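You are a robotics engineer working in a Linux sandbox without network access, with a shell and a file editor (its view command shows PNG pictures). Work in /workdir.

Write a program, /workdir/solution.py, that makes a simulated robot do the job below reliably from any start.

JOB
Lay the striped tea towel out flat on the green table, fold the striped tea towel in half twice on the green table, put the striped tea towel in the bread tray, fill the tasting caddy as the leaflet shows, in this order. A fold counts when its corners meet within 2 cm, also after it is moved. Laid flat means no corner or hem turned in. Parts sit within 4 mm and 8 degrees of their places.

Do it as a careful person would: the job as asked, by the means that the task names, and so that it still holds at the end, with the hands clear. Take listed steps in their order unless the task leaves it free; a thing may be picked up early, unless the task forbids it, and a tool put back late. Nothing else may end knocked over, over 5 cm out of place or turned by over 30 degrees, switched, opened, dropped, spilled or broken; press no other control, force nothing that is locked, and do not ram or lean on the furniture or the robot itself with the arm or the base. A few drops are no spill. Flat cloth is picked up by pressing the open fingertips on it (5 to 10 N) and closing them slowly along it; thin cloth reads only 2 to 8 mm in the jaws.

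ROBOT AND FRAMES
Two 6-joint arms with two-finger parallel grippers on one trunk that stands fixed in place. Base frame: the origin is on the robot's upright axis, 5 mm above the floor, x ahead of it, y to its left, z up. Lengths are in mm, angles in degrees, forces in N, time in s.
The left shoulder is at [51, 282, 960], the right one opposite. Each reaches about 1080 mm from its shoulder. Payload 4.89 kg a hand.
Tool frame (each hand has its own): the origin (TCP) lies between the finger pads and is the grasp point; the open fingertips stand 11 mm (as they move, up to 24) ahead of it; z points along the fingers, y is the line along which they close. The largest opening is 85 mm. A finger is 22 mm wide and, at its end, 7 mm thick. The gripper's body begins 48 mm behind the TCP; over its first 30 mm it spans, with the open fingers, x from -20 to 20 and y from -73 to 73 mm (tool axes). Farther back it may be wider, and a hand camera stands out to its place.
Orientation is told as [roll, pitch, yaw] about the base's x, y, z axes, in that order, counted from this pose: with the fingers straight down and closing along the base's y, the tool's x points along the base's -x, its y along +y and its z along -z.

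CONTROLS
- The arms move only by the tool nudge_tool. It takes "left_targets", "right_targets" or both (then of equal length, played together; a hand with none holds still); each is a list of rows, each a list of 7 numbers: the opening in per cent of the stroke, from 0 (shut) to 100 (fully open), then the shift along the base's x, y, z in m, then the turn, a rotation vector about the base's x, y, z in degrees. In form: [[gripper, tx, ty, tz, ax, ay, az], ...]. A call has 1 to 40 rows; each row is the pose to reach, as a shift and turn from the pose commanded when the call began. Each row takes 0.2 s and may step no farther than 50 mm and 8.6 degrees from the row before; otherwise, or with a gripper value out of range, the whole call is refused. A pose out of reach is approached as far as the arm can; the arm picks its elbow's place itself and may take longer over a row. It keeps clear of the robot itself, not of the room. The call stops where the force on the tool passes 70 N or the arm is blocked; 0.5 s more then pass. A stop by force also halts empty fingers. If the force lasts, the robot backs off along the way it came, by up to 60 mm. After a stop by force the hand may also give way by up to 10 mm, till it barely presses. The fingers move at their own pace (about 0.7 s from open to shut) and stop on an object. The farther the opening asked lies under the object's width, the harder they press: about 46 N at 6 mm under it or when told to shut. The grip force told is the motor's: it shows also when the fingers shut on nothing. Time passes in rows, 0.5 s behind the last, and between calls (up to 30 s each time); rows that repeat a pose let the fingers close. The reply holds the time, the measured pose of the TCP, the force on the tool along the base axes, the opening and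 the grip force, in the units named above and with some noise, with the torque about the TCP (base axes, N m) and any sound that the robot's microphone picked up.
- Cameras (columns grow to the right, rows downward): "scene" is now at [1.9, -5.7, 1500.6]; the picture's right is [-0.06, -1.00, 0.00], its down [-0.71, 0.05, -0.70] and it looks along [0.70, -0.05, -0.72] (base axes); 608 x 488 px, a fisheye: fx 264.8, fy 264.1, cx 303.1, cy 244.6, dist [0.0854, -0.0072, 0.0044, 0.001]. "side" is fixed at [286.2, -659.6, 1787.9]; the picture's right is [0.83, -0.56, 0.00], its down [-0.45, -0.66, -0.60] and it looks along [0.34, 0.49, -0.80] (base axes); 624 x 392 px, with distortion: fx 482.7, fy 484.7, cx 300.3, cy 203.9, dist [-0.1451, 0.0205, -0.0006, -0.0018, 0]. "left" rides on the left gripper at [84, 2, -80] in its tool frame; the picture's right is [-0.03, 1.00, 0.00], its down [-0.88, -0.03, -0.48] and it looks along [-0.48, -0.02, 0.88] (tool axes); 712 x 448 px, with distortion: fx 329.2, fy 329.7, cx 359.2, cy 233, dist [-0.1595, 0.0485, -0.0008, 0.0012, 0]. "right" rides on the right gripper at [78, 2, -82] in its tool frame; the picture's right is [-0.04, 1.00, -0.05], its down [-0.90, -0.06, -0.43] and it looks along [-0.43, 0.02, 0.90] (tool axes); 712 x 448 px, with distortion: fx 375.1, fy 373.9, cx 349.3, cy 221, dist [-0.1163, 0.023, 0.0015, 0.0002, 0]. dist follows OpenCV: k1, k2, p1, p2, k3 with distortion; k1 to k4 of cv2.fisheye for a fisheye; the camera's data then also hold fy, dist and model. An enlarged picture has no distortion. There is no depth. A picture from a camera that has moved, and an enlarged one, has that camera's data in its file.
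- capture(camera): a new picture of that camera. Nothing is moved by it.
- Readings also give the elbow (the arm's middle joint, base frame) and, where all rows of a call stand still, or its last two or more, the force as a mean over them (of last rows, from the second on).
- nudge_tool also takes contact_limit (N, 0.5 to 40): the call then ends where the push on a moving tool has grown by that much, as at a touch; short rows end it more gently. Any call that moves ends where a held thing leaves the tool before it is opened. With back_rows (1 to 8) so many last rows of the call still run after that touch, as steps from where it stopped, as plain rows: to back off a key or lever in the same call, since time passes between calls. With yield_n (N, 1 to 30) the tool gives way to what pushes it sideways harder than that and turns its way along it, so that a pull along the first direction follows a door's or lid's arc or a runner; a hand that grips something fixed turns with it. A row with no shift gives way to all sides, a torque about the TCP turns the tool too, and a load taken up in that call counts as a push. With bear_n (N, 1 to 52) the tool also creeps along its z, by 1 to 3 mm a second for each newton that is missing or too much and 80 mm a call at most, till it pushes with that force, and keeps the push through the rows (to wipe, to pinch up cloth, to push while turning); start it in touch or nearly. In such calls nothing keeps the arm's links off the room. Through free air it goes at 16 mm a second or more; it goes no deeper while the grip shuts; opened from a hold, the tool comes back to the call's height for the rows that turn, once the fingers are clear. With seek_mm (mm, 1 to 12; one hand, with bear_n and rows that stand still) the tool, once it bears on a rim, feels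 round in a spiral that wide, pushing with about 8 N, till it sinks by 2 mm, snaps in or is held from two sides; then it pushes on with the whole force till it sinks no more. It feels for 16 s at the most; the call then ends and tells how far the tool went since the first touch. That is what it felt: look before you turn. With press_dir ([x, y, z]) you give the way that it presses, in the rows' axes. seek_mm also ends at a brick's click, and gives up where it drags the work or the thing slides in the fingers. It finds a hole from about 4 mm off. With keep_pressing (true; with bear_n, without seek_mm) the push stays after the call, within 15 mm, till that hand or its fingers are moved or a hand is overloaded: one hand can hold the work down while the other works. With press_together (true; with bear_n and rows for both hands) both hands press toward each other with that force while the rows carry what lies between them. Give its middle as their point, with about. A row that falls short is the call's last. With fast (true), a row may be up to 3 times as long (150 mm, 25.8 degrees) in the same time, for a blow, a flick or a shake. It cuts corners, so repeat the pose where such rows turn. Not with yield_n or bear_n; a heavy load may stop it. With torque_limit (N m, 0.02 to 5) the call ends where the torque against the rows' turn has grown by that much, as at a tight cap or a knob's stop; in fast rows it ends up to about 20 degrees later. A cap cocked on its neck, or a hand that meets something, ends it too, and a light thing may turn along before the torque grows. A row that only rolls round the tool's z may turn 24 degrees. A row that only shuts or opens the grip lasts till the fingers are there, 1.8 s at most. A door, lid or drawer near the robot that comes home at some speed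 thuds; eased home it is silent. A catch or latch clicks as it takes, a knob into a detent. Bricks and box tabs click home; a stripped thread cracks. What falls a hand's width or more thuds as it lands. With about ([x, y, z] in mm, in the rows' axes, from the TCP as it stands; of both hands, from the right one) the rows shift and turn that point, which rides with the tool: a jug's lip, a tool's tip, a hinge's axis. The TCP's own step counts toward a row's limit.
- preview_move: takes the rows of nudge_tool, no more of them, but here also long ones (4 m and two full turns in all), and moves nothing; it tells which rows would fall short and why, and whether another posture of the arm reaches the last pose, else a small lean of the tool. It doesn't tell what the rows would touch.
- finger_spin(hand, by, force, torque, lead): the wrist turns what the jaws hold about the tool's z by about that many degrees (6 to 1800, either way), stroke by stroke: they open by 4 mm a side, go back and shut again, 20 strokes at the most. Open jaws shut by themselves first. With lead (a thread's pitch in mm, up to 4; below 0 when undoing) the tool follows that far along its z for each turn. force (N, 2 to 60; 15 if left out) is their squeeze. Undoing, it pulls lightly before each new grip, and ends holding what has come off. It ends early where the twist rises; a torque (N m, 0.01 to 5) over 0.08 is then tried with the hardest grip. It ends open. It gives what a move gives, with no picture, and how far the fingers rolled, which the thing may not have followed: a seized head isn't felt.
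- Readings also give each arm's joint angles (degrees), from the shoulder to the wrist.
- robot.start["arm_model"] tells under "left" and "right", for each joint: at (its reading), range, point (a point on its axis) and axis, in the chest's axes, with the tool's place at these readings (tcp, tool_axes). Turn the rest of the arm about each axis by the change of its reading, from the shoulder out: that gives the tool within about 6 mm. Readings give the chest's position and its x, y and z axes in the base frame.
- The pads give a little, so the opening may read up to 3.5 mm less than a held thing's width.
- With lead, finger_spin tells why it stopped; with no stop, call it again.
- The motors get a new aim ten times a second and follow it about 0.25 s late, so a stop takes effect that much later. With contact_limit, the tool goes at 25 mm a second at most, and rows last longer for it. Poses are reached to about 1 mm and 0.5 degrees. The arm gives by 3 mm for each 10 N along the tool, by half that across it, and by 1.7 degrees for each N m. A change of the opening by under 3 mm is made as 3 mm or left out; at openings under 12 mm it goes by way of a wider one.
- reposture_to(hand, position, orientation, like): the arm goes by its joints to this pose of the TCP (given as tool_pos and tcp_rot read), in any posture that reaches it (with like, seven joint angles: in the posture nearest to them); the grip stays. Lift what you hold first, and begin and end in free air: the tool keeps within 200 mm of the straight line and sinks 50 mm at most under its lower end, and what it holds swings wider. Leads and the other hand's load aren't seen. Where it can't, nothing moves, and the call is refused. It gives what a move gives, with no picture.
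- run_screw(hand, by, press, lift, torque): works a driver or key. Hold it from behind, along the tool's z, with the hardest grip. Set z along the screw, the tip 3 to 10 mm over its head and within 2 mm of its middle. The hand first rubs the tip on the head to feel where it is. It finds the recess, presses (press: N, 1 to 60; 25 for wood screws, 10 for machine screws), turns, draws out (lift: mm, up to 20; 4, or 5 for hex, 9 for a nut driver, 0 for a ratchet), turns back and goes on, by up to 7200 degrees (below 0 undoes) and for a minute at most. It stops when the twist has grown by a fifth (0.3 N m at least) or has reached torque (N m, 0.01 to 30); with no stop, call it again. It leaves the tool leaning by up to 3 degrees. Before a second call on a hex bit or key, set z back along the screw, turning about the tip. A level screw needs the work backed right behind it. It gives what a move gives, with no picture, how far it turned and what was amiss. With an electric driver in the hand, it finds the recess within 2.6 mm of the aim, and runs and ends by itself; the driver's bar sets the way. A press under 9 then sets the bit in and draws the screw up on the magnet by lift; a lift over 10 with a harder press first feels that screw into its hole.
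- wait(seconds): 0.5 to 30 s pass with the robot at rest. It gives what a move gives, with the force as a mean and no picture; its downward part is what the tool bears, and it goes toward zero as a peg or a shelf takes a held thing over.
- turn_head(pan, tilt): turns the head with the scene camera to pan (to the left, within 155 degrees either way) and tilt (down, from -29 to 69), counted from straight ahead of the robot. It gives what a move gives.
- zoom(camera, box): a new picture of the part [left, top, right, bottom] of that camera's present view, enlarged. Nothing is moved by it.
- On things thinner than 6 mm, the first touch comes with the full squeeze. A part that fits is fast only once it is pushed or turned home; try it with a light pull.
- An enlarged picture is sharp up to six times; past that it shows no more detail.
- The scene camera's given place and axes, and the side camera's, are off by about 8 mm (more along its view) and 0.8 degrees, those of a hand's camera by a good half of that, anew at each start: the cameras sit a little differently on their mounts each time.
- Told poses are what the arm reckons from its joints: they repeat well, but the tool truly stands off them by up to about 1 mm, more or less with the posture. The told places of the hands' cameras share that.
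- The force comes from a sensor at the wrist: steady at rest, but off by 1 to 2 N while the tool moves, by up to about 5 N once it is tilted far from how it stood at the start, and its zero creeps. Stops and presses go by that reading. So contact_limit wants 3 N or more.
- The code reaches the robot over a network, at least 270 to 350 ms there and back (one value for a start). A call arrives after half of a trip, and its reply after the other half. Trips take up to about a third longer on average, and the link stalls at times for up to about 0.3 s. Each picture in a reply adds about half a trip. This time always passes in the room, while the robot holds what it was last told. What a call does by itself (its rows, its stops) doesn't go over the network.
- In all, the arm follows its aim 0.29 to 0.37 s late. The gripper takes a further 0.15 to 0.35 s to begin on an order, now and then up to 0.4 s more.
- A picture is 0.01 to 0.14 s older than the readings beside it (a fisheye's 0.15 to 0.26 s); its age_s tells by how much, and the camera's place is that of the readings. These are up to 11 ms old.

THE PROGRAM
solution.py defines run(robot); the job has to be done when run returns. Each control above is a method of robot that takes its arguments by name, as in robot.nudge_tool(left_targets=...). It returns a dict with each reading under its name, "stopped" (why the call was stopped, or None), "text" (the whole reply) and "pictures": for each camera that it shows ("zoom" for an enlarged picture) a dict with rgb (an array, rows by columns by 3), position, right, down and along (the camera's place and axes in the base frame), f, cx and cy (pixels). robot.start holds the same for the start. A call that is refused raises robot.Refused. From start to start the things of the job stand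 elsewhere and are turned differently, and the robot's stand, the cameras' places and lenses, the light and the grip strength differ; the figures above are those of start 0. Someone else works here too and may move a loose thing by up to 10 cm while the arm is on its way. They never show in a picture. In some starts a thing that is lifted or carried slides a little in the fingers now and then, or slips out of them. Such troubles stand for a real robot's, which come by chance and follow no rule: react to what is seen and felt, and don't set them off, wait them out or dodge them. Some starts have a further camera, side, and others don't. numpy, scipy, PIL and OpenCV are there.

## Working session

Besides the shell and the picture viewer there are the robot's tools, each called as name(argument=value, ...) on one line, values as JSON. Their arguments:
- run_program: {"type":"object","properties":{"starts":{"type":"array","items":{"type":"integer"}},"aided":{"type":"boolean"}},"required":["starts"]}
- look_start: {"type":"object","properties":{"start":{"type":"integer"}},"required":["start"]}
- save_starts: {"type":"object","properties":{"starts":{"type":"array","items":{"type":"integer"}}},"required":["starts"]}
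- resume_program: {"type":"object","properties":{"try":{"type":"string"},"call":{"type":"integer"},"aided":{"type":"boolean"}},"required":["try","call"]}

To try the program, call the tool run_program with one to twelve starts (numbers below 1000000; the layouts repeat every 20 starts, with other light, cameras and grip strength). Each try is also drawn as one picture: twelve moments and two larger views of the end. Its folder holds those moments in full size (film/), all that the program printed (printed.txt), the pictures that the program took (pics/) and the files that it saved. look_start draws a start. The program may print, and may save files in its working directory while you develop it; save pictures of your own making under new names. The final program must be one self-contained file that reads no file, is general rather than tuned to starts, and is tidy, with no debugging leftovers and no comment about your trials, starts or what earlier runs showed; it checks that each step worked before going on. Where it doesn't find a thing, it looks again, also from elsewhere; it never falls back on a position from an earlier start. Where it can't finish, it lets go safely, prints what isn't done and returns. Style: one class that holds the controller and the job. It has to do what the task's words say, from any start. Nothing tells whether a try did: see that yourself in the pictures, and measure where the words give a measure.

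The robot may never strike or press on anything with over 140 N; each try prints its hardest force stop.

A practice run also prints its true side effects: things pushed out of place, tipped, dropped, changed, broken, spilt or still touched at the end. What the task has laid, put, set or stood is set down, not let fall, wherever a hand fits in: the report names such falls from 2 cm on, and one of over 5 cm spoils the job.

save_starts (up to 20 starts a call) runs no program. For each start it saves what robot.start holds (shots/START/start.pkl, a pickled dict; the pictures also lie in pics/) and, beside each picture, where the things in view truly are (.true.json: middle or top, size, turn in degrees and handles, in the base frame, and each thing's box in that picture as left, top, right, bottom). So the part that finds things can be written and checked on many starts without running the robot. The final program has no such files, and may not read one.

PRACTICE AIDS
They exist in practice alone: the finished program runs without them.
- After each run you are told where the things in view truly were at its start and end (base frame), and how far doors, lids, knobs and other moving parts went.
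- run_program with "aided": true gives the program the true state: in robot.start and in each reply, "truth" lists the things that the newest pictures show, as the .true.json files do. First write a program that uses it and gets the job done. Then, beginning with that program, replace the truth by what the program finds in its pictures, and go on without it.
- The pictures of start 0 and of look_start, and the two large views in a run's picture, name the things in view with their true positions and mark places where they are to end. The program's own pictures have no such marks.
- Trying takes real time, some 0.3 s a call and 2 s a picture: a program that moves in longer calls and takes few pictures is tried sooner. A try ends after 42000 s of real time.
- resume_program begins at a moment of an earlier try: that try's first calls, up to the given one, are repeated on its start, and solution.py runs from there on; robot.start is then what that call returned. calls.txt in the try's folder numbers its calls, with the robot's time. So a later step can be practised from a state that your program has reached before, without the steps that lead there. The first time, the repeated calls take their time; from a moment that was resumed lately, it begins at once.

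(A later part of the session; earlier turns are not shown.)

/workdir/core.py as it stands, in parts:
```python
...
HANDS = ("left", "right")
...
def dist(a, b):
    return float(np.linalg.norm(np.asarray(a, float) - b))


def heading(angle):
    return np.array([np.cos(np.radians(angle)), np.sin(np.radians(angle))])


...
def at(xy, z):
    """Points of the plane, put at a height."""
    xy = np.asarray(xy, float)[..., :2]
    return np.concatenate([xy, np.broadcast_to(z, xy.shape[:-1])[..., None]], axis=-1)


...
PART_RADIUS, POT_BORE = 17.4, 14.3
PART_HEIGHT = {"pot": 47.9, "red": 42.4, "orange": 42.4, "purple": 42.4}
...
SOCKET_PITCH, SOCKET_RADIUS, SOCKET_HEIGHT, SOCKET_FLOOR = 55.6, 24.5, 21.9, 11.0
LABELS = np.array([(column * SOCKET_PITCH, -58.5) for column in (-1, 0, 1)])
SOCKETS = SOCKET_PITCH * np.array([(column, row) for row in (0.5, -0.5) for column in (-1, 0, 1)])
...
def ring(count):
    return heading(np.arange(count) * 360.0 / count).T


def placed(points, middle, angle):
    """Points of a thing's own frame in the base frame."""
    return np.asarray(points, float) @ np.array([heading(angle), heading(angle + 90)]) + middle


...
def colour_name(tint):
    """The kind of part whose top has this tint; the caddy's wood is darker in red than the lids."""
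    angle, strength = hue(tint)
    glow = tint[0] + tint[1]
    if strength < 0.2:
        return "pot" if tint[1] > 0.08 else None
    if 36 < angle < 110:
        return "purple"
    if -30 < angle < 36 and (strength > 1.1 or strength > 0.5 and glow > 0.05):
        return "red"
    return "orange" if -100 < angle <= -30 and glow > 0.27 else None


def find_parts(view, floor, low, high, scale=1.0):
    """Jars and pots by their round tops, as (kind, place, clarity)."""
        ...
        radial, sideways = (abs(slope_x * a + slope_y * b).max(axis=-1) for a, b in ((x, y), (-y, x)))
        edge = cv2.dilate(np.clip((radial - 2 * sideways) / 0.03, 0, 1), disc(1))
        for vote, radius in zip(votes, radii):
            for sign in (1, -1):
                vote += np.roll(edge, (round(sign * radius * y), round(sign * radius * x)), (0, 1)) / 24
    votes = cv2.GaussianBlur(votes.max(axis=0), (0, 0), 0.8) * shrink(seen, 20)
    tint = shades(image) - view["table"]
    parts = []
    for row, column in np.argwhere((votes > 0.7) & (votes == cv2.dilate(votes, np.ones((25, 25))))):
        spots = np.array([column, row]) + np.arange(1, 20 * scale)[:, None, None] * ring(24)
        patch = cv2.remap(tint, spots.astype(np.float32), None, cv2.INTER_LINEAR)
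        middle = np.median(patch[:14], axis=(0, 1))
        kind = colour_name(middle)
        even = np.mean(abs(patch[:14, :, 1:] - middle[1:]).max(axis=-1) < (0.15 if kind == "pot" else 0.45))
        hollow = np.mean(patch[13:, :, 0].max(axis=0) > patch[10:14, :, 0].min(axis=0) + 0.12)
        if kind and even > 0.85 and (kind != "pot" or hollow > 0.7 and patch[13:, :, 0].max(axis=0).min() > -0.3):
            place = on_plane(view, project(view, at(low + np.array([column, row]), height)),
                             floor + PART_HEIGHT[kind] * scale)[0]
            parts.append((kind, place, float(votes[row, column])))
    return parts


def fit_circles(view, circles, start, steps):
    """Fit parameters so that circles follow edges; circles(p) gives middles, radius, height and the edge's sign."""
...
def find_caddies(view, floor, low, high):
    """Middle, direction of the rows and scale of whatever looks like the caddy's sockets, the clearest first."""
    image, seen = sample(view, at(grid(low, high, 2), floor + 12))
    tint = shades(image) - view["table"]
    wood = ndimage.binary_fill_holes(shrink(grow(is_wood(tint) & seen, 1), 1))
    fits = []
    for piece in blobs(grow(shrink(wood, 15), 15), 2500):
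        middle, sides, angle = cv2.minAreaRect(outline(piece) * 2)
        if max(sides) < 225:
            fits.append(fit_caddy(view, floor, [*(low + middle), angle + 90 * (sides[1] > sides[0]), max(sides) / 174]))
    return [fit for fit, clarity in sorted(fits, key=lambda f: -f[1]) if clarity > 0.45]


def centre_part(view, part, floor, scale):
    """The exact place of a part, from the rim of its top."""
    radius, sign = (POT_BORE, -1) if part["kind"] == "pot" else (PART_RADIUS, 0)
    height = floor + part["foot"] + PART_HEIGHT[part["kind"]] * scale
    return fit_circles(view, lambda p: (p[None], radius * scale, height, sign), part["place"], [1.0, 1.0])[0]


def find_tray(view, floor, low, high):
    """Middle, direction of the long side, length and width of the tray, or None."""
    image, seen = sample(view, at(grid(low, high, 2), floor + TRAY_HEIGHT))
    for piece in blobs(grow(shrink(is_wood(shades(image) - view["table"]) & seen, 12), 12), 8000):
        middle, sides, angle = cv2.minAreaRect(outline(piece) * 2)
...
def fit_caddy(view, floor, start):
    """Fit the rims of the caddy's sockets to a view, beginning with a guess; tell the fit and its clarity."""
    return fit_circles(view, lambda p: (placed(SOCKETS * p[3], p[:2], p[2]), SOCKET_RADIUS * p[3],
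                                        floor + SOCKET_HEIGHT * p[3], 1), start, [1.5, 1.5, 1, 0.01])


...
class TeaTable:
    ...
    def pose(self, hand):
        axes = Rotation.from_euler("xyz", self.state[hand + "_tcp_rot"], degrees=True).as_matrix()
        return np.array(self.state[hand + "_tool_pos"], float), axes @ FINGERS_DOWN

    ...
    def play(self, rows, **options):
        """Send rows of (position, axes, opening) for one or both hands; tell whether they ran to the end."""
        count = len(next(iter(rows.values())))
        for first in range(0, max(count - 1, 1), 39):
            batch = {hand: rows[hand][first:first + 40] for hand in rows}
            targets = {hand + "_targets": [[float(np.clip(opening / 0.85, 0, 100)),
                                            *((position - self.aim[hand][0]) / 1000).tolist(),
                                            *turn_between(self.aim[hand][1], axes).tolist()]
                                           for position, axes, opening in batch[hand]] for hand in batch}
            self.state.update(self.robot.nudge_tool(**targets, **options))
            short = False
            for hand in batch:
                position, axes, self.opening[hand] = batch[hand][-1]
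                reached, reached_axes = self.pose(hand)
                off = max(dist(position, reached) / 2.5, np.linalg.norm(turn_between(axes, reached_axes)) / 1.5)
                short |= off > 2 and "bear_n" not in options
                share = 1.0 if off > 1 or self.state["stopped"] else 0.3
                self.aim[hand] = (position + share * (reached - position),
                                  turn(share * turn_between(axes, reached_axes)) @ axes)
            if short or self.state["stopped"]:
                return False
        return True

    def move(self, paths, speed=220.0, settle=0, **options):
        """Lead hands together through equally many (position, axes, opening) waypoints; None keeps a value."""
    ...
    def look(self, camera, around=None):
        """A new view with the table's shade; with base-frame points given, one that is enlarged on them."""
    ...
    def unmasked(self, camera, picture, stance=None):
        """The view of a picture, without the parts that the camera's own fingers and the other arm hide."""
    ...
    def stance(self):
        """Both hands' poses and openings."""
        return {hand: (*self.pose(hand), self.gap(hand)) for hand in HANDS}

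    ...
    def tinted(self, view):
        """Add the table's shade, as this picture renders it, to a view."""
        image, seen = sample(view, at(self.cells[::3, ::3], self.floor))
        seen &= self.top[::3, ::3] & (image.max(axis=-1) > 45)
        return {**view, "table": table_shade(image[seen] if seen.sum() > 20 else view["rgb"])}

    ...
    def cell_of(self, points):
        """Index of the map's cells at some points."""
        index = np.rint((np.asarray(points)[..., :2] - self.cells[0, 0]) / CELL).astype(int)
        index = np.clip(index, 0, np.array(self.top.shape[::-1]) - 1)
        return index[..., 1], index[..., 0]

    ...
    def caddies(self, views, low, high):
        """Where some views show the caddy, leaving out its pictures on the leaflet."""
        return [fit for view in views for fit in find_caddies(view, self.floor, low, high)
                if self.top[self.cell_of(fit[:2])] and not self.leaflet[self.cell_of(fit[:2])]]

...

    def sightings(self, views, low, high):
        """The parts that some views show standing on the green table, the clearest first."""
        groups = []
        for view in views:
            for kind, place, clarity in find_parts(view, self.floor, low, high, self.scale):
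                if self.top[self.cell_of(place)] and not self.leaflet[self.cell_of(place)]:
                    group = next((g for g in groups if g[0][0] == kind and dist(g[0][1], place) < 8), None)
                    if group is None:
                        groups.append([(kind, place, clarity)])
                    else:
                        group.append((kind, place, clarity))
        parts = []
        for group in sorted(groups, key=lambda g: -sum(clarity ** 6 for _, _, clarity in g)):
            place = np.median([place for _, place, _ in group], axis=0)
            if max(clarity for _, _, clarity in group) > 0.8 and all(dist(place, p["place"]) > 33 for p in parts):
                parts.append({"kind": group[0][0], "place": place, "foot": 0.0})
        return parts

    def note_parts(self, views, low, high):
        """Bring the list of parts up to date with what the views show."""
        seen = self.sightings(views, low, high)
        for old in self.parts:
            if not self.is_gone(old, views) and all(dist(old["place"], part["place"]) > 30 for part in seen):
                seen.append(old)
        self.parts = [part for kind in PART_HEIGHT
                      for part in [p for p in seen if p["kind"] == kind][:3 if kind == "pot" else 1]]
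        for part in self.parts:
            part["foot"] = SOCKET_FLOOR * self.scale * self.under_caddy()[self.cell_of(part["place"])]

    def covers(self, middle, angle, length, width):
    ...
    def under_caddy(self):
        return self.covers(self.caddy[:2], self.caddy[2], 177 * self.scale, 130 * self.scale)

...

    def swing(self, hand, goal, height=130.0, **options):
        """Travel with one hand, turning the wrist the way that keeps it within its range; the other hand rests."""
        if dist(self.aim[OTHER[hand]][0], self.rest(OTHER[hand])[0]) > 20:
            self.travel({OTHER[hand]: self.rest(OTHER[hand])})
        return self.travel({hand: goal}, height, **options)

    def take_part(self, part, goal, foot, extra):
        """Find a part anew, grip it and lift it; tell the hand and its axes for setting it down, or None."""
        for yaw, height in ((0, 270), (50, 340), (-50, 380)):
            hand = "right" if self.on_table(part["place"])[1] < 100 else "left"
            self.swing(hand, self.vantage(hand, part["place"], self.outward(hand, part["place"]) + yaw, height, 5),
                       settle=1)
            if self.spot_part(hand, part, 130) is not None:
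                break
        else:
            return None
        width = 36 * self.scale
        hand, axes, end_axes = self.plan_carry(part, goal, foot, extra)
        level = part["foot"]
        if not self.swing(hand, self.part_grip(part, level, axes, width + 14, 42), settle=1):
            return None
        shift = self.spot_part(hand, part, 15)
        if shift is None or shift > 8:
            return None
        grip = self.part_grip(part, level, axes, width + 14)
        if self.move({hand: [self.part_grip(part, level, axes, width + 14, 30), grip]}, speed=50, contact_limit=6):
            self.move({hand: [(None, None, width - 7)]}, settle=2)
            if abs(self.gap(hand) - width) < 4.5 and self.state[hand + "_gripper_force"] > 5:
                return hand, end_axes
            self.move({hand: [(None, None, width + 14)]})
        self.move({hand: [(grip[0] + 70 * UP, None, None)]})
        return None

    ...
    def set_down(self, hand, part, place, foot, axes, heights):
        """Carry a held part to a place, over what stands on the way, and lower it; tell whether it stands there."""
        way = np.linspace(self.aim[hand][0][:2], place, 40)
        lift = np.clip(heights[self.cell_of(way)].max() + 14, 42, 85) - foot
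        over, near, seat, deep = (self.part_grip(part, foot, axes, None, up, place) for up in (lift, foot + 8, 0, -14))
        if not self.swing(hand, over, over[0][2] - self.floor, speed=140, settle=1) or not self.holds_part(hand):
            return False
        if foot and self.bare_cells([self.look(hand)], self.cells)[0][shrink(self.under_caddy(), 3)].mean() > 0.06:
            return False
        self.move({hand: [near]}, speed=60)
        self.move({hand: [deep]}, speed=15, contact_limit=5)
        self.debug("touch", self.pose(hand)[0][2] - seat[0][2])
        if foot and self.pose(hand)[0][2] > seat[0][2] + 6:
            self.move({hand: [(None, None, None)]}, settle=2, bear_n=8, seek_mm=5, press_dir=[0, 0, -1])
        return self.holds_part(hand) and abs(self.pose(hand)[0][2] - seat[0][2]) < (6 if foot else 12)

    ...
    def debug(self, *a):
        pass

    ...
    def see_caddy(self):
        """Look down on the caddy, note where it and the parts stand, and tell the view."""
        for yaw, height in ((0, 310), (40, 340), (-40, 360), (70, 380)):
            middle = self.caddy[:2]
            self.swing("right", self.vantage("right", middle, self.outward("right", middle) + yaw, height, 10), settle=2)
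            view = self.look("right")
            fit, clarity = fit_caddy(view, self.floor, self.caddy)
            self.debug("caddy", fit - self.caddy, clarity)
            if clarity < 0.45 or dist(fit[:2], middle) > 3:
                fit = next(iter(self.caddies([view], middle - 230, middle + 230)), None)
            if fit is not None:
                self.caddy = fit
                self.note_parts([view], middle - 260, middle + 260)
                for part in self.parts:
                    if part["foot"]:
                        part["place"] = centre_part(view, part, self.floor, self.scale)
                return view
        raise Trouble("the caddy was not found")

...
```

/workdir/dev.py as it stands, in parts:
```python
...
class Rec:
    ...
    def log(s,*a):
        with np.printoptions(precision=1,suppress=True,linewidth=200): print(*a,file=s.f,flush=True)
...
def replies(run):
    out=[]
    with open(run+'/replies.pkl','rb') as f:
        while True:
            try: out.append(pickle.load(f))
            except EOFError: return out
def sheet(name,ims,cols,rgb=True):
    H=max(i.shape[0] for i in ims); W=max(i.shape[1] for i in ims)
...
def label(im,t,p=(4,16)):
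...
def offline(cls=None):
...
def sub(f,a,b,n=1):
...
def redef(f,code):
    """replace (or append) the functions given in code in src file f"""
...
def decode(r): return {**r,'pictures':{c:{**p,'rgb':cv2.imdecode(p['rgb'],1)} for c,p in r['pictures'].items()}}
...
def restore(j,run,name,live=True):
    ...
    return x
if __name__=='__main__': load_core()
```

```bash
cd /workdir && for s in 41 42 44 47; do echo == $s; awk '/DBG caddy/{f=1} f' runs/041_start$s/log.txt | grep -n "DBG\|spot_part\|carry_part\|capture" | sed -e 's/TRUE.*//' -e "s/'place': //;s/'kind': //;s/ cpu.*//;s/ t=None real=[0-9]*//;s/\[\['pot', 'pot', 'pot', [^]]*\],//;s/^[0-9]*://;s/capture//;s/pic[0-9]*//;s/'foot': //;s/DBG //;s/>> //;s/right/R/g;s/[']//g" | tr '\n' ' ' | cut -c1-3500; echo; done
```

```text
== 41
caddy [[-1.1, 0.6, 0.1, -0.0], 1.8] fill  [86.6, 151.5, 83.03, 159.29, 115.55, 98.84]] #116  R   spot_part [R, {pot, [939.7, -230.6], 0.0}, 130] = 1.49 #118  R   spot_part [R, {pot, [939.0, -230.0], 0.0}, 15] = 0.91 #122  R   touch [1.57] carry_part [{pot, [857.2, -199.7], 10.4}, [857.2, -199.7], 10.4] = True #128  R   caddy [[0.3, 0.0, -0.1, 0.0], 1.64] fill  [0.19, 152.14, 82.82, 159.43, 115.94, 98.98]] #130  R   spot_part [R, {pot, [915.1, -320.9], 0.0}, 130] = 0.21 #132  R   spot_part [R, {pot, [915.1, -320.0], 0.0}, 15] = 0.86 #136  R   touch [1.02] carry_part [{pot, [846.0, -250.9], 10.4}, [846.0, -250.9], 10.4] = True #142  R   caddy [[-0.1, -0.1, -0.0, -0.0], 1.47] fill  [0.76, 0.28, 151.53, 159.38, 114.45, 98.94]] #144  R   spot_part [R, {pot, [994.3, -288.0], 0.0}, 130] = 1.42 #146  R   spot_part [R, {pot, [993.3, -288.0], 0.0}, 15] = 1.08 #150  R   touch [0.72] carry_part [{pot, [834.4, -302.2], 10.4}, [834.4, -302.2], 10.4] = True #156  R   caddy [[0.3, 0.1, 0.1, 0.0], 1.32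] fill  [1.23, 0.73, 0.25, 159.64, 114.72, 99.21]] #158  R   spot_part [R, {red, [622.8, -310.6], 0.0}, 130] = 2.29 #160  R   spot_part [R, {red, [622.6, -310.1], 0.0}, 15] = 0.58 #164  R   touch [1.27] carry_part [{red, [806.5, -188.2], 10.4}, [806.5, -188.2], 10.4] = True #170  R   caddy [[-0.1, 0.0, -0.0, -0.0], 1.16] fill  [0.35, 0.75, 1.28, 0.74, 115.44, 99.18]] #172  R   spot_part [R, {orange, [679.9, -210.9], 0.0}, 130] = 3.07 #174  R   spot_part [R, {orange, [679.9, -210.9], 0.0}, 15] = None carry_part [{orange, [679.9, -210.9], 0.0}, [795.0, -239.4], 10.4] = False #176  left   #177  R   #179  left   #180  R   #183  R   caddy [[-1.0, 0.3, -0.1, 0.0], 1.16] fill  [0.69, 1.24, 0.2, 0.67, 115.42, 99.05]] #185  R   spot_part [R, {orange, [680.0, -211.0], 0.0}, 130] = 2.86 #187  R   spot_part [R, {orange, [680.0, -211.0], 0.0}, 15] = None carry_part [{orange, [680.0, -211.0], 0.0}, [794.8, -239.4], 10.4] = False #189  left   #190  R   #192  left   #193  R   #196  R   caddy [[-0.8, 0.5, -0.0, 0.0], 1.16] fill  [1.15, 0.71, 0.34, 0.57, 115.73, 98.52]] #198  R   spot_part [R, {orange, [680.2, -211.1], 0.0}, 130] = 2.42 #200  R   spot_part [R, {orange, [680.2, -211.1], 0.0}, 15] = None carry_part [{orange, [680.2, -211.1], 0.0}, [794.8, -239.4], 10.4] = False #202  left   #203  R   #205  left   #206  R   #209  R   caddy [[-0.6, 0.7, -0.1, 0.0], 1.17] fill  [1.18, 0.65, 0.24, 1.02, 114.91, 98.63]] #211  R   spot_part [R, {orange, [680.0, -211.0], 0.0}, 130] = 3.54 #213  R   spot_part [R, {orange, [680.7, -210.2], 0.0}, 15] = 1.12 #217  R   touch [0.76] carry_part [{orange, [795.0, -239.4], 10.4}, [795.0, -239.4], 10.4] = True #223  R   caddy [[0.2, 0.3, -0.1, -0.0], 1.05] fill  [1.11, 0.49, 0.39, 0.53, 0.97, 98.79]] #225  R   spot_part [R, {purple, [683.1, -287.6], 0.0}, 130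] = 1.74 #227  R   spot_part [R, {purple, [683.1, -287.6], 0.0}, 15] = None carry_part [{purple, [683.1, -287.6], 0.0}, [783.6, -290.2], 10.4] = False #229  left   #230  R   #232  left   #233  R   #236  R   caddy [[-0.7, 1.0, -0.1, 0.0], 1.07] fill  [0.55, 1.25, 0.21, 0.59, 0.98, 124.95]] #238  R   spot_part [R, {purple, [670.6, -209.2], 0.0}, 130] = 3.16 #240  R   spot_part [R, {purple, [670.8, -208.7], 0.0}, 15] = 0.53 #244  R   touch [1.22] carry_part [{purple, [783.6, -290.1], 10.4}, [783.6, -290.1], 10.4] = True #250  R   caddy [[0.0, -0.2, 0.1, -0.0], 0.89] fill  [0.5, 0.15, 1.41, 0.59, 0.88, 1.41]] 

== 42
caddy [[-0.1, -0.1, 0.0, -0.0], 1.76] fill  [115.46, 184.93, 114.65, 80.22, 177.39, 119.72]] #158  R   spot_part [R, {pot, [965.9, -277.0], 0.0}, 130] = 0.53 #160  R   spot_part [R, {pot, [965.6, -276.8], 0.0}, 15] = 0.28 #164  R   touch [1.02] carry_part [{pot, [850.9, -219.7], 11.77}, [850.9, -219.7], 11.77] = True #170  R   caddy [[-0.1, -0.1, 0.0, 0.0], 1.62] fill  [17.02, 184.85, 114.54, 80.3, 177.31, 119.66]] #172  R   spot_part [R, {pot, [851.0, -219.3], 11.77}, 130] = 16.93 #174  R   spot_part [R, {pot, [862.4, -216.5], 11.77}, 15] = 11.73 carry_part [{pot, [862.4, -216.5], 11.77}, [850.8, -219.8], 11.77] = False #176  left   #177  R   #179  left   #180  R   #183  R   caddy [[0.0, -0.1, -0.0, -0.0], 1.61] fill  [16.66, 114.89, 185.07, 80.56, 177.03, 122.33]] #185  R   spot_part [R, {pot, [850.9, -219.2], 11.77}, 130] = 16.65 #187  R   spot_part [R, {pot, [862.2, -217.2], 11.77}, 15] = 11.41 carry_part [{pot, [862.2, -217.2], 11.77}, [850.6, -219.7], 11.77] = False #189  left   #190  R   #192  left   #193  R   #196  R   caddy [[0.3, -0.1, 0.0, -0.0], 1.62] fill  [0.72, 114.01, 184.9, 79.28, 175.34, 121.65]] #198  R   spot_part [R, {pot, [676.0, -354.6], 0.0},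 130] = 1.19 #200  R   spot_part [R, {pot, [675.8, -354.4], 0.0}, 15] = 0.22 #204  R   touch [1.37] carry_part [{pot, [849.9, -279.3], 11.77}, [849.9, -279.3], 11.77] = True #210  R   caddy [[0.0, -0.2, -0.0, -0.0], 1.48] fill  [16.31, 0.6, 184.95, 79.32, 175.34, 121.72]] #212  R   spot_part [R, {pot, [851.0, -219.2], 11.77}, 130] = 15.98 #214  R   spot_part [R, {pot, [849.7, -212.7], 11.77}, 15] = 6.72 #218  R   touch [10.47] carry_part [{pot, [850.9, -220.1], 11.77}, [850.9, -220.1], 11.77] = True #225  R   caddy [[-2.4, 0.5, 1.0, 0.0], 1.46] fill  [0.6, 1.24, 182.57, 80.54, 174.01, 119.4]] #227  R   spot_part [R, {pot, [605.9, -260.3], 0.0}, 130] = 0.54 #229  R   spot_part [R, {pot, [605.7, -260.1], 0.0}, 15] = 0.23 #233  R   touch [1.77] carry_part [{pot, [847.6, -338.1], 11.77}, [847.6, -338.1], 11.77] = True #239  R   caddy [[0.1, -0.2, -0.0, -0.0], 1.3] fill  [0.57, 0.7, 1.11, 80.49, 174.11, 119.57]] #241  R   spot_part [R, {red, [931.3, -338.4], 0.0}, 130] = 3.45 #243  R   spot_part [R, {red, [931.5, -338.0], 0.0}, 15] = 0.43 #247  R   touch [0.96] carry_part [{red, [788.1, -219.2], 11.77}, [788.1, -219.2], 11.77] = True #253  R   caddy [[0.2, 0.4, 0.1, 0.0], 1.15] fill  [0.49, 26.72, 0.58, 0.75, 174.27, 119.62]] #255  R   spot_part [R, {pot, [847.5, -220.2], 11.77}, 130] = 34.5 #257  R   spot_part [R, {pot, [845.6, -232.4], 11.77}, 15] = 12.43 carry_part [{pot, [845.6, -232.4], 11.77}, [847.8, -218.7], 11.77] = False #259  left   #260  R   #262  left   #263  R   #266  R   caddy [[0.5, -0.1, 0.1, 0.0], 1.15] fill  [0.53, 0.6, 1.26, 0.48, 174.24, 120.63]] #268  R   spot_part [R, {orange, [611.8, -327.7], 0.0}, 130] = 2.64 #270  R   spot_part [R, {orange, [612.7, -327.5], 0.0}, 15] = 0.95 #274  R   touch [1.21] carry_part [{orange, [788.3, -278.5], 11.77}, [788.3,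 -278.5], 11.77] = True #280  R   caddy [[-0.1, 0.1, 0.0, -0.0], 1.09] fill  [0.54, 1.16, 0.59, 0.58, 0.55, 120.53]] #282  R   spot_part [R, {purple, [670.4, -250.3], 0.0}, 130] = 0.79 #284  R   spot_part [R, {purple, [670.5, -250.4], 0.0}, 15] = 0.05 #288  R   touch [1.71] carry_part [{purple, [788.3, -338.0], 11.77}, [788.3, -338.0], 11.77] = True #294  R   caddy [[-0.1, 0.0, -0.0, 0.0], 0.98] fill  [0.51, 1.15, 0.73, 0.61, 0.64, 0.35]] 

== 44
caddy [[1.0, 0.3, 0.0, 0.0], 1.79] fill  [102.64, 166.9, 173.34, 104.38, 77.62, 98.54]] #115  R   spot_part [R, {pot, [664.0, -422.1], 0.0}, 130] = 1.38 #117  R   spot_part [R, {pot, [664.2, -422.9], 0.0}, 15] = 0.84 #121  R   touch [1.17] carry_part [{pot, [835.5, -281.1], 12.08}, [835.5, -281.1], 12.08] = True #127  R   caddy [[-0.3, 0.1, 0.0, 0.0], 1.65] fill  [14.85, 166.66, 173.07, 104.18, 77.84, 98.7]] #129  R   spot_part [R, {pot, [835.5, -281.8], 12.08}, 130] = 15.54 #131  R   spot_part [R, {pot, [836.2, -281.5], 12.08}, 15] = 0.77 #135  R   touch [0.07] carry_part [{pot, [835.3, -281.0], 12.08}, [835.3, -281.0], 12.08] = True #141  R   caddy [[0.0, 0.1, -0.0, 0.0], 1.65] fill  [0.32, 166.61, 173.06, 104.41, 77.88, 98.36]] #143  R   spot_part [R, {pot, [597.7, -310.3], 0.0}, 130] = 0.8 #145  R   spot_part [R, {pot, [598.3, -310.1], 0.0}, 15] = 0.62 #149  R   touch [3.77] carry_part [{pot, [828.9, -341.7], 12.08}, [828.9, -341.7], 12.08] = True #155  R   caddy [[-0.1, -0.0, 0.0, -0.0], 1.51] fill  [0.92, 0.29, 166.56, 104.32, 77.99, 98.49]] #157  R   spot_part [R, {pot, [597.1, -404.8], 0.0}, 130] = 2.03 #159  R   spot_part [R, {pot, [597.6, -404.6], 0.0}, 15] = 0.52 #163  R   touch [1.27] carry_part [{pot, [822.4, -402.5], 12.08}, [822.4, -402.5], 12.08] = True #169  R   caddy [[0.3, 0.2, 0.0, 0.0], 1.35] fill  [0.91, 0.14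, 0.28, 103.69, 77.68, 98.19]] #171  R   spot_part [R, {red, [664.0, -332.3], 0.0}, 130] = 0.66 #173  R   spot_part [R, {red, [664.8, -332.2], 0.0}, 15] = 0.77 #177  R   touch [1.31] carry_part [{red, [774.7, -274.3], 12.08}, [774.7, -274.3], 12.08] = True #183  R   caddy [[-0.1, -0.3, 0.0, -0.0], 1.19] fill  [0.97, 0.21, 0.31, 0.6, 77.78, 97.92]] #185  R   spot_part [R, {orange, [899.4, -408.2], 0.0}, 130] = 0.81 #187  R   spot_part [R, {orange, [901.6, -408.2], 0.0}, 15] = 2.16 #191  R   touch [1.11] carry_part [{orange, [768.2, -335.5], 12.08}, [768.2, -335.5], 12.08] = True #197  R   caddy [[0.1, -0.1, -0.0, 0.0], 1.09] fill  [0.98, 0.14, 0.4, 0.52, 0.5, 98.27]] #199  R   spot_part [R, {purple, [924.3, -320.6], 0.0}, 130] = 1.31 #201  R   spot_part [R, {purple, [925.0, -320.9], 0.0}, 15] = 0.74 #205  R   touch [1.36] carry_part [{purple, [761.9, -396.3], 12.08}, [761.9, -396.3], 12.08] = True #211  R   caddy [[-0.1, 0.1, 0.1, 0.0], 0.94] fill  [0.98, 0.21, 0.26, 0.48, 0.63, 4.21]] #213  R   spot_part [R, {purple, [761.5, -396.4], 12.08}, 130] = 4.07 #215  R   spot_part [R, {purple, [773.1, -387.9], 12.08}, 15] = 14.41 carry_part [{purple, [773.1, -387.9], 12.08}, [761.8, -396.3], 12.08] = False #217  left   #218  R   #220  left   #221  R   #224  R   caddy [[1.0, -0.2, 0.2, 0.0], 0.96] fill  [0.88, 0.16, 0.24, 0.58, 0.63, 1.02]] 

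== 47
caddy [[-0.4, -0.4, 0.0, -0.0], 1.84] fill  [83.99, 87.48, 192.06, 157.84, 120.03, 125.4]] #203  R   spot_part [R, {pot, [688.0, -355.2], 0.0}, 130] = 1.12 #205  R   spot_part [R, {pot, [687.5, -355.3], 0.0}, 15] = 0.49 #209  R   touch [1.12] carry_part [{pot, [825.3, -329.7], 10.6}, [825.3, -329.7], 10.6] = True #215  R   caddy [[-0.1, 0.2, 0.1, -0.0], 1.68] fill  [0.75, 84.21, 191.98, 157.68, 119.66, 125.34]] #217  R   spot_part [R, {pot, [737.9, -468.2], 0.0}, 130] = 1.43 #219  R   spot_part [R, {pot, [737.2, -467.8], 0.0}, 15] = 0.72 #223  R   touch [1.37] carry_part [{pot, [847.1, -378.3], 10.6}, [847.1, -378.3], 10.6] = True #229  R   caddy [[0.1, -0.1, -0.0, 0.0], 1.53] fill  [0.07, 0.75, 192.04, 157.76, 118.38, 125.39]] #231  R   spot_part [R, {pot, [611.2, -448.3], 0.0}, 130] = 1.48 #233  R   spot_part [R, {pot, [610.6, -448.2], 0.0}, 15] = 0.64 #237  R   touch [4.02] carry_part [{pot, [869.3, -427.1], 10.6}, [869.3, -427.1], 10.6] = True #243  R   caddy [[-0.0, -0.0, -0.0, 0.0], 1.32] fill  [0.78, 0.16, 0.4, 157.7, 120.71, 125.37]] #245  R   spot_part [R, {red, [617.8, -327.5], 0.0}, 130] = 2.77 #247  R   spot_part [R, {red, [618.0, -327.4], 0.0}, 15] = 0.2 #251  R   touch [6.12] carry_part [{red, [776.4, -351.6], 10.6}, [776.4, -351.6], 10.6] = True #258  R   caddy [[4.9, -0.1, -4.0, 0.0], 0.44] #260  R   caddy [[3.4, 2.3, -4.0, -0.0], 0.54] #262  R   caddy [[3.3, -0.8, -5.8, -0.0], 0.5] #264  R   caddy [[-2.5, 2.3, 1.3, -0.0], 0.4] 
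```

```bash
cd /workdir && cat > t21.py <<'E'
from dj import *
def views_of(run):
    R=replies('runs/'+run); j=offline(); 
    restore(j,run,sorted(glob.glob(f'runs/{run}/state_see*'))[-1].split('state_')[1][:-4],False)
    out={}
    for n,(name,kw,r) in enumerate(R,1):
        if name=='nudge_tool': j.state.update(r)
        if name=='capture' and kw['camera'] in HANDS: out[n]=(kw['camera'],r,j.stance())
    return j,out
def V(j,o): return j.tinted(j.unmasked(o[0],decode(o[1])['pictures'][o[0]],o[2]))
if __name__=='__main__':
    ims=[]
    for s,ns in ((41,(174,227)),(42,(170,174)),(47,(251,258))):
        j,o=views_of(f'041_start{s}')
        ims+=[label(V(j,o[n])['rgb'],f'{s} {n}') for n in ns]
    sheet('v/a.png',ims,3)
    print([(t['name'],t.get('centre'),t.get('tilt'),t.get('yaw')) for t in o[258][1]['truth'] if 'jar' in t['name'] or 'pot' in t['name'] or 'caddy' in t['name']])
E
python3 t21.py; grep -A12 "^#247 " runs/041_start47/log.txt | cut -c1-250 | grep -v capture
```

```text
[('strawberry jam jar', [772.0, -348.0, 763.0], 0, 168.0), ('spoon pot', [860.0, -431.0, 765.0], 0, 121.0), ('marmalade jar', [986.0, -453.0, 751.0], 0, 148.0), ('spoon pot', [824.0, -332.0, 765.0], 0, 141.0), ('blueberry jam jar', [668.0, -420.0, 751.0], 0, 175.0), ('spoon pot', [842.0, -381.0, 765.0], 0, 109.0), ('tasting caddy', [815.0, -391.0, 741.0], 0, -70.0)]
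>> spot_part ['right', {'kind': 'red', 'place': [618.0, -327.4], 'foot': 0.0}, 15] = 0.2 cpu 0.1
#248 nudge_tool t=653.3 real=1742 R[6] [617.7, -327.3, 771.1] [0, 0, 1] F[0.0, 0.4, 0.8] g48.9 {'contact_limit': 6}
#249 nudge_tool t=656.0 real=1744 R[3] [617.7, -327.3, 771.3] [0, 0, 1] F[0.3, 0.1, 0.4] g34.3 
#250 nudge_tool t=659.2 real=1749 R[11] [776.2, -351.9, 849.9] [0, 0, -4] F[-0.3, 0.6, -0.5] g34.3 
#252 nudge_tool t=661.6 real=1752 R[5] [776.7, -351.9, 800.7] [0, 0, -4] F[0.1, 0.5, 0.0] g34.3 
#253 nudge_tool t=663.8 real=1755 R[11] [776.5, -351.3, 788.2] [0, 0, -4] F[0.1, 0.1, -0.6] g34.3 {'contact_limit': 5} STOP stopped in row 7 (right hand): the force on the tool changed by as much as was asked; the 
DBG touch [6.12]
#254 nudge_tool t=681.8 real=1788 R[3] [771.7, -347.7, 782.8] [0, 0, -4] F[-2.6, -4.8, 8.4] g34.3 {'bear_n': 8, 'seek_mm': 5, 'press_dir': [0, 0, -1]} TXT the right tool went since the first touch: [-4.8, 3.6, 0.0]
#255 nudge_tool t=683.9 real=1791 R[2] [771.8, -347.8, 782.8] [0, 0, -4] F[0.4, -0.1, 0.1] g43.2 
#256 nudge_tool t=685.4 real=1793 R[3] [771.4, -345.8, 838.6] [0, 0, -4] F[0.0, 0.9, -0.2] g43.2 
>> carry_part [{'kind': 'red', 'place': [776.4, -351.6], 'foot': 10.6}, [776.4, -351.6], 10.6] = True cpu 0.5
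```

View /workdir/v/a.png

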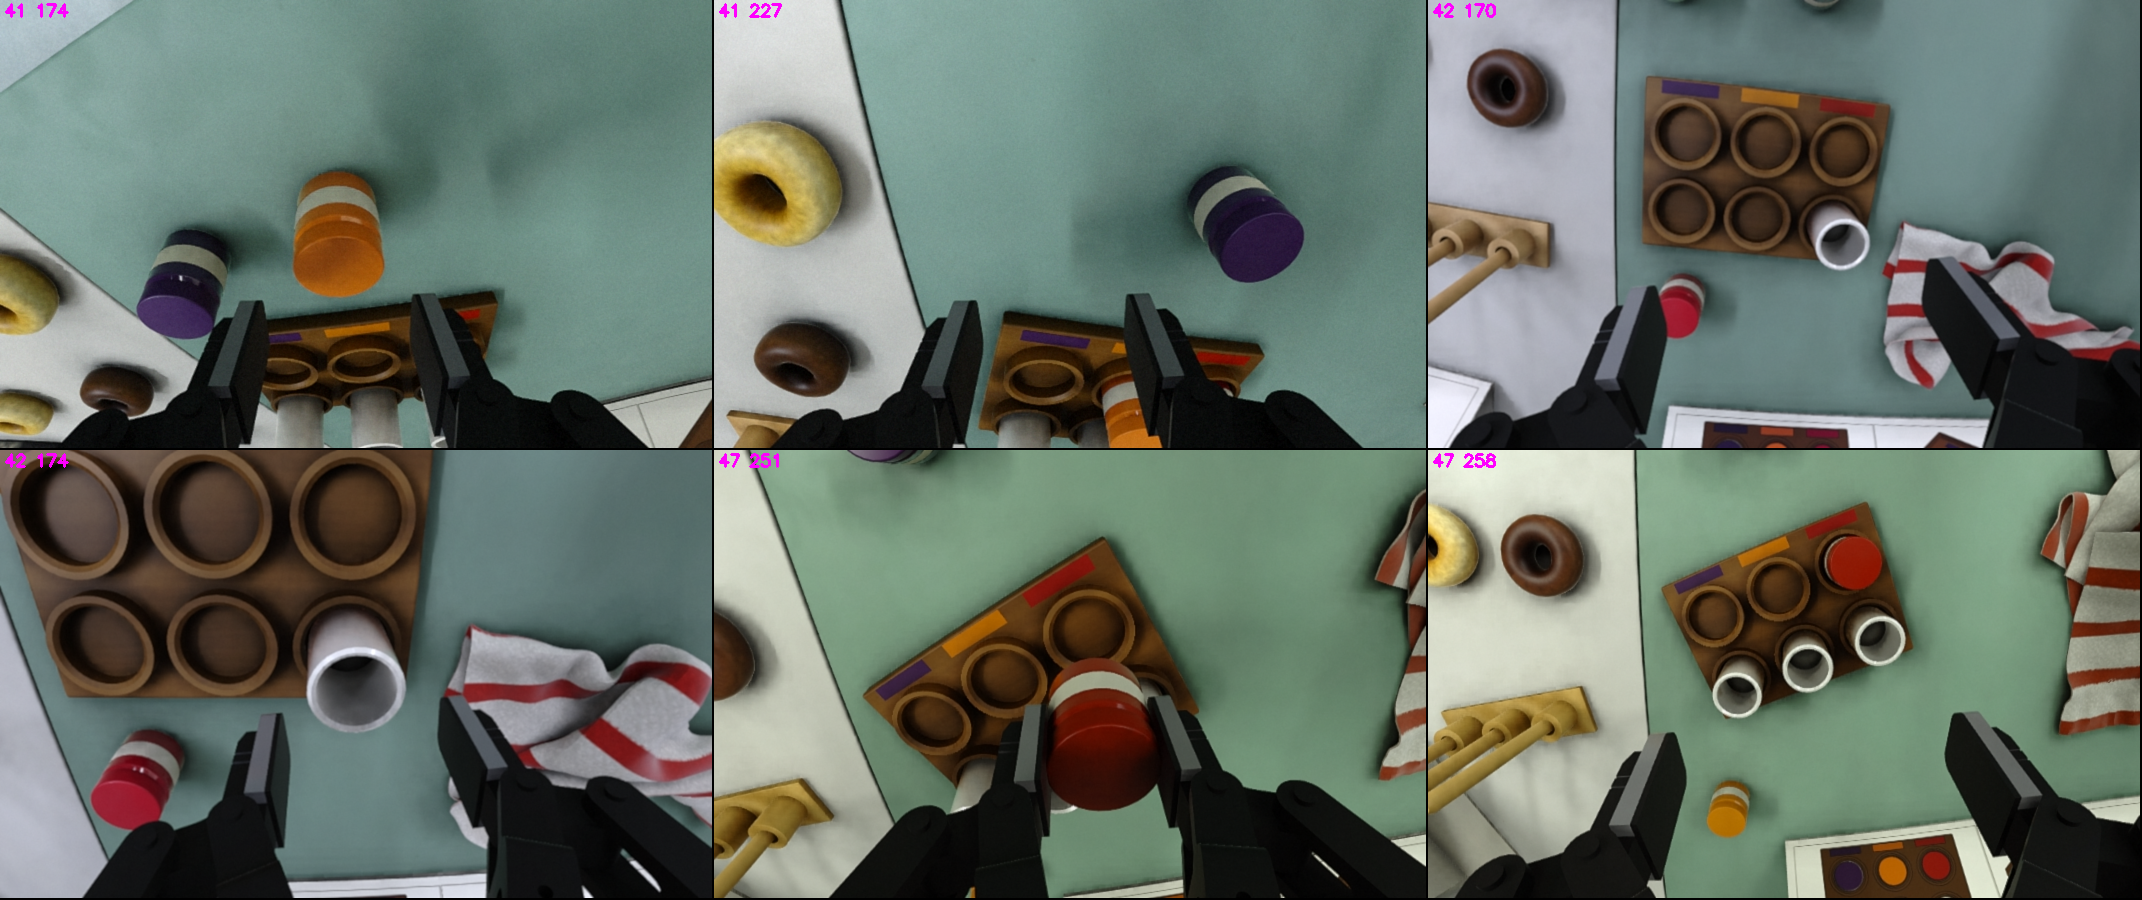

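```bash
cd /workdir && cat > e.py <<'E'
from dev import *
sub('c_','''        if max(sides) < 225:
            fits.append(fit_caddy(view, floor, [*(low + middle), angle + 90 * (sides[1] > sides[0]), max(sides) / 174]))
''','''        angle, scale = angle + 90 * (sides[1] > sides[0]), max(sides) / 174
        covered = max(128 * scale - min(sides), 6) * heading(angle + 90)
        if max(sides) < 225:
            fits.append(max((fit_caddy(view, floor, [*(low + middle + share * covered), angle, scale])
                             for share in (0, 0.5, -0.5)), key=lambda fit: fit[1]))
''')
sub('c_','if clarity > 0.45]','if clarity > CADDY_CLARITY]')
sub('c_','LABELS = ','CADDY_CLARITY = 0.6\nLABELS = ')
sub('s_','clarity < 0.45','clarity < CADDY_CLARITY')
E
python3 e.py; cat > t22.py <<'E'
from t21 import *
import core
from multiprocessing import Pool
def one(run):
    j,o=views_of(run); L=open(f'runs/{run}/log.txt').read().split('\n'); out=[]; core.CADDY_CLARITY=0
    for a,b in zip(L,L[1:]):
        if b.startswith('DBG caddy'):
            n=int(a.split()[0][1:]); v=V(j,o[n]); T=[t for t in o[n][1]['truth'] if t['name']=='tasting caddy'][0]; c=np.array(T['centre'][:2])
            image, seen = None,None; cl=[]
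            f0=core.fit_caddy
            def g(*a): r=f0(*a); cl.append(r[1]); return r
            core.fit_caddy=g; f=j.caddies([v],c-230,c+230); core.fit_caddy=f0
            out.append(f"{n}:{dist(f[0][:2],c):.0f}/{max(cl):.2f}" if f else f'{n}:none')
    return run+' '+' '.join(out)
for s in Pool(6).map(one,[r for r in sorted(os.listdir('runs')) if r.startswith('041')]): print(s)
j,o=views_of('041_start41'); v=V(j,o[174]); print(find_parts(v,j.floor,np.array([620,-270]),np.array([740,-150]),j.scale))
E
nproc; python3 t22.py
```

```text
2
041_start40 102:2/1.67 116:2/1.51 130:2/1.38 144:2/1.22 158:2/1.07 172:2/0.99 186:12/0.52
041_start41 114:2/1.80 128:2/1.64 142:2/1.47 156:2/1.32 170:2/1.16 183:1/1.16 196:1/1.16 209:2/1.17 223:2/1.05 236:2/1.07 250:2/0.89
041_start42 156:2/1.76 170:2/1.62 183:2/1.61 196:2/1.62 210:2/1.48 225:2/1.46 239:2/1.30 253:2/1.15 266:2/1.15 280:2/1.09 294:2/0.98
041_start43 113:3/1.81 127:3/1.67 141:3/1.48 155:3/1.31 169:3/1.16 183:3/1.06 197:3/0.88
041_start44 113:3/1.79 127:3/1.65 141:3/1.65 155:3/1.51 169:3/1.35 183:3/1.19 197:3/1.09 211:3/0.94 224:3/0.96
041_start47 201:2/1.84 215:2/1.67 229:2/1.53 243:2/1.32 258:2/1.20 260:2/1.19 262:2/1.05 264:3/1.11
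[]
```

```bash
cd /workdir && cat > t22.py <<'E'
from t21 import *
import core,inspect
src=inspect.getsource(core.find_parts).replace("votes > 0.7","votes > 0.55").replace("        if kind and even","        print('   ',row,column,round(votes[row,column],2),middle,kind,even)\n        if kind and even")
ns=dict(vars(core)); exec(src,ns)
j,o=views_of('041_start41')
for n in (174,187,213):
    v=V(j,o[n]); print(n,v['table']); ns['find_parts'](v,j.floor,np.array([620,-270]),np.array([740,-150]),j.scale)
# clarity of the rim fit for all close looks, and seated errors
for run in [r for r in sorted(os.listdir('runs')) if r.startswith('041')]:
    j,o=views_of(run); L=open(f'runs/{run}/log.txt').read().split('\n'); out=[]; seat=[]
    for a,b in zip(L,L[1:]):
        if b.startswith('>> spot_part') and ', 15] =' in b:
            part=eval(b[13:b.index(' = ')])[1]; part['place']=np.array(part['place']); v=V(j,o[int(a.split()[0][1:])])
            radius, sign = (POT_BORE, -1) if part["kind"] == "pot" else (PART_RADIUS, 0); h=j.floor+part['foot']+PART_HEIGHT[part['kind']]*j.scale
            p,c=fit_circles(v, lambda p: (p[None], radius * j.scale, h, sign), part["place"], [1.0, 1.0])
            out.append(f"{part['kind'][:2]} {dist(p,part['place']):.0f}/{c:.2f}")
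    print(run,' '.join(out))
E
python3 t22.py
```

```text
174 [ 5.0039463  -0.23293161 -0.06453848]
    38 35 0.63 [-0.5856105  -0.073883   -0.04562198] None 1.0
    45 119 0.55 [-0.5690441  0.5472615 -0.6189721] None 0.38392857142857145
    61 58 0.99 [-0.60340834  0.85708296 -1.2246135 ] None 1.0
    73 31 0.71 [-0.5851059  0.4953392 -0.4097171] None 0.5059523809523809
187 [ 4.962845   -0.23483944 -0.06453848]
    23 30 0.6 [-0.792697    0.19511136  0.00311377] pot 0.39285714285714285
    39 35 0.6 [-0.5679578  -0.07671593 -0.04512714] None 1.0
    61 58 0.98 [-0.59142107  0.85573214 -1.2588836 ] None 0.9970238095238095
    73 31 0.69 [-0.6022988   0.5193913  -0.45694143] None 0.5208333333333334
213 [ 4.955827   -0.23460984 -0.06453848]
    23 31 0.64 [-0.7707416   0.20070815 -0.0126554 ] pot 0.41369047619047616
    38 36 0.62 [-0.5903225  -0.07567301 -0.04559575] None 1.0
    46 117 0.58 [-0.8953843  0.623754  -0.8016222] None 0.6160714285714286
    48 1 0.56 [0.02137985 0.01446209 0.00627074] None 1.0
    61 58 0.97 [-0.59901255  0.85636455 -1.2558038 ] None 1.0
041_start40 pu 0/2.19 po 0/2.13 po 0/2.13 po 0/2.20 po 0/2.18 re 0/1.97 or 0/2.29 pu 0/2.22
041_start41 po 0/2.26 re 0/2.42 po 0/2.17 po 0/2.33 po 0/2.29 re 0/2.33 or 1/2.35 or 1/2.34 or 1/2.36 or 0/2.33 pu 5/0.68 pu 0/2.38
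041_start42 po 0/1.87 po 0/2.16 po 0/2.17 po 0/0.11 po 0/0.13 po 0/2.22 po 6/0.29 po 0/2.22 re 0/2.25 po 4/0.20 or 0/2.12 pu 0/2.18
041_start43 pu 0/2.13 re 0/2.44 po 0/2.25 po 0/2.18 po 0/2.23 re 0/2.36 or 0/2.37 pu 0/1.98
041_start44 po 0/2.11 po 0/2.13 po 0/2.08 po 0/2.13 po 0/2.10 po 0/2.11 re 0/2.35 or 0/2.44 pu 0/2.27 pu 0/0.93
041_start47 po 0/2.25 po 0/2.18 po 0/2.25 po 0/2.27 po 0/2.22 po 0/2.24 re 0/2.48
```

```bash
cd /workdir && cat > e.py <<'E'
from dev import *
sub('c_','angle <= -30 and glow > 0.27 else','angle <= -30 and glow > (0.1 if strength > 1.25 else 0.27) else')
redef('c_','''
def centre_part(view, part, floor, scale):
    """The exact place of a part, from the rim of its top; None if that does not show near its place."""
    radius, sign = (POT_BORE, -1) if part["kind"] == "pot" else (PART_RADIUS, 0)
    height = floor + part["foot"] + PART_HEIGHT[part["kind"]] * scale
    for start in part["place"] + np.vstack([(0, 0), 3.5 * ring(4)]):
        place, clarity = fit_circles(view, lambda p: (p[None], radius * scale, height, sign), start, [1.0, 1.0])
        if clarity > 1.4 and dist(place, part["place"]) < 8:
            return place
    return None
''')
redef('n_','''
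    def sightings(self, views, low, high):
        """The parts that some views show standing on the green table or in the caddy, the clearest first."""
        groups, feet = [], SOCKET_FLOOR * self.scale * self.under_caddy()
        for view in views:
            for kind, place, clarity in find_parts(view, self.floor, low, high, self.scale):
                if self.top[self.cell_of(place)] and not self.leaflet[self.cell_of(place)]:
                    sight = view["origin"] - at(place, self.floor + PART_HEIGHT[kind] * self.scale)
                    place = place + feet[self.cell_of(place)] * sight[:2] / sight[2]
                    group = next((g for g in groups if g[0][0] == kind and dist(g[0][1], place) < 8), None)
                    if group is None:
                        groups.append([(kind, place, clarity)])
                    else:
                        group.append((kind, place, clarity))
        parts = []
        for group in sorted(groups, key=lambda g: -sum(clarity ** 6 for _, _, clarity in g)):
            place = np.median([place for _, place, _ in group], axis=0)
            if max(clarity for _, _, clarity in group) > 0.8 and all(dist(place, p["place"]) > 33 for p in parts):
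                parts.append({"kind": group[0][0], "place": place, "foot": feet[self.cell_of(place)]})
        return parts
''')
sub('n_','''        for part in self.parts:
            part["foot"] = SOCKET_FLOOR * self.scale * self.under_caddy()[self.cell_of(part["place"])]
''','')
redef('p_','''
    def spot_part(self, hand, part):
        """Look for a part around its place and note where it stands; tell whether it was found."""
        view = self.look(hand)
        others = [p["place"] for p in self.parts if p is not part]
        found = [p for p in self.sightings([view], part["place"] - 175, part["place"] + 175)
                 if p["kind"] == part["kind"] and all(dist(p["place"], other) > 25 for other in others)]
        if found:
            part.update(found[0])
            self.centre(part, view)
        return bool(found)
''')
sub('p_','''    def swing(''','''    def centre(self, part, view):
        """Note a part's exact place; tell whether the view shows it there."""
        place = centre_part(view, part, self.floor, self.scale)
        if place is not None:
            part["place"] = place
        return place is not None

    def swing(''')
sub('p_','if self.spot_part(hand, part, 130) is not None:','if self.spot_part(hand, part):')
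sub('p_','''        shift = self.spot_part(hand, part, 15)
        if shift is None or shift > 8:
''','''        if not self.centre(part, self.look(hand)):
''')
sub('p_','''        self.move({hand: [deep]}, speed=15, contact_limit=5)
        self.debug("touch", self.pose(hand)[0][2] - seat[0][2])
        if foot and self.pose(hand)[0][2] > seat[0][2] + 6:
''','''        for limit in (5, 7):
            if self.pose(hand)[0][2] > seat[0][2] + 2.5:
                self.move({hand: [deep]}, speed=15, contact_limit=limit)
                self.debug("touch", self.pose(hand)[0][2] - seat[0][2])
        if foot and self.pose(hand)[0][2] > seat[0][2] + 6:
''')
sub('s_','part["place"] = centre_part(view, part, self.floor, self.scale)','self.centre(part, view)')
E
python3 e.py; cat > t22.py <<'E'
from t21 import *
from multiprocessing import Pool
def one(run):
    j,o=views_of(run); L=open(f'runs/{run}/log.txt').read().split('\n'); out=[]
    for a,b in zip(L,L[1:]):
        if b.startswith('DBG caddy'):
            n=int(a.split()[0][1:]); v=V(j,o[n]); T=o[n][1]['truth']
            fit,cl=fit_caddy(v,j.floor,j.caddy)
            if cl<.6: fit=j.caddies([v],fit[:2]-230,fit[:2]+230)[0]
            j.caddy=fit; S=placed(SOCKETS*fit[3],fit[:2],fit[2])
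            true=sum(np.linalg.norm(S-t['centre'][:2],axis=1).min()<7 for t in T if 'jar' in t['name'] or 'pot' in t['name'])
            P=[p for p in j.sightings([v],fit[:2]-260,fit[:2]+260) if p['foot']]; e=[]
            for p in P:
                d0=np.linalg.norm(S-p['place'],axis=1).min(); ok=j.centre(p,v); e.append((d0,np.linalg.norm(S-p['place'],axis=1).min(),not ok))
            if true or P: out.append(f"{n}:{len(P)}/{true} {np.max(e,0).round(1).tolist() if e else ''}")
    return run+' '+' '.join(out)
for s in Pool(2).map(one,[r for r in sorted(os.listdir('runs')) if r.startswith('041')]): print(s)
E
python3 t22.py
```

```text
041_start40 116:1/1 [0.4, 0.7, 0.0] 130:2/2 [1.3, 0.6, 0.0] 144:3/3 [1.0, 1.0, 0.0] 158:4/4 [1.7, 1.0, 0.0] 172:5/5 [1.1, 1.0, 0.0] 186:6/6 [1.7, 1.0, 0.0]
041_start41 128:1/1 [0.5, 0.2, 0.0] 142:2/2 [1.3, 0.7, 0.0] 156:3/3 [1.3, 1.3, 0.0] 170:4/4 [1.3, 1.3, 0.0] 183:4/4 [2.0, 1.2, 0.0] 196:4/4 [1.3, 1.2, 0.0] 209:4/4 [1.4, 1.2, 0.0] 223:5/5 [2.1, 1.1, 0.0] 236:5/5 [1.4, 1.3, 0.0] 250:6/6 [1.4, 1.4, 0.0]
041_start42 170:1/1 [0.2, 0.8, 0.0] 183:1/1 [0.6, 0.7, 0.0] 196:1/1 [0.3, 0.8, 0.0] 210:2/2 [0.7, 0.7, 0.0] 225:2/2 [2.1, 1.2, 0.0] 239:3/3 [1.5, 1.1, 0.0] 253:4/4 [1.6, 1.2, 0.0] 266:4/4 [1.4, 1.2, 0.0] 280:5/5 [2.1, 1.2, 0.0] 294:6/6 [2.0, 1.2, 0.0]
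041_start43 127:1/1 [1.5, 1.3, 0.0] 141:2/2 [1.4, 1.4, 0.0] 155:3/3 [1.8, 1.4, 0.0] 169:4/4 [1.5, 1.4, 0.0] 183:5/5 [1.6, 1.4, 0.0] 197:6/6 [1.6, 1.3, 0.0]
041_start44 127:1/1 [0.6, 0.7, 0.0] 141:1/1 [0.8, 0.4, 0.0] 155:2/2 [0.6, 1.0, 0.0] 169:3/3 [0.8, 0.9, 0.0] 183:4/4 [0.7, 0.9, 0.0] 197:5/5 [1.1, 1.0, 0.0] 211:6/6 [1.3, 1.0, 0.0] 224:6/6 [1.2, 1.1, 0.0]
041_start47 215:1/1 [1.2, 0.8, 0.0] 229:2/2 [1.5, 0.7, 0.0] 243:3/3 [1.2, 0.8, 0.0] 258:4/4 [2.1, 1.0, 0.0] 260:4/4 [1.7, 1.1, 0.0] 262:4/4 [2.1, 1.4, 0.0] 264:4/4 [2.2, 1.3, 0.0]
```

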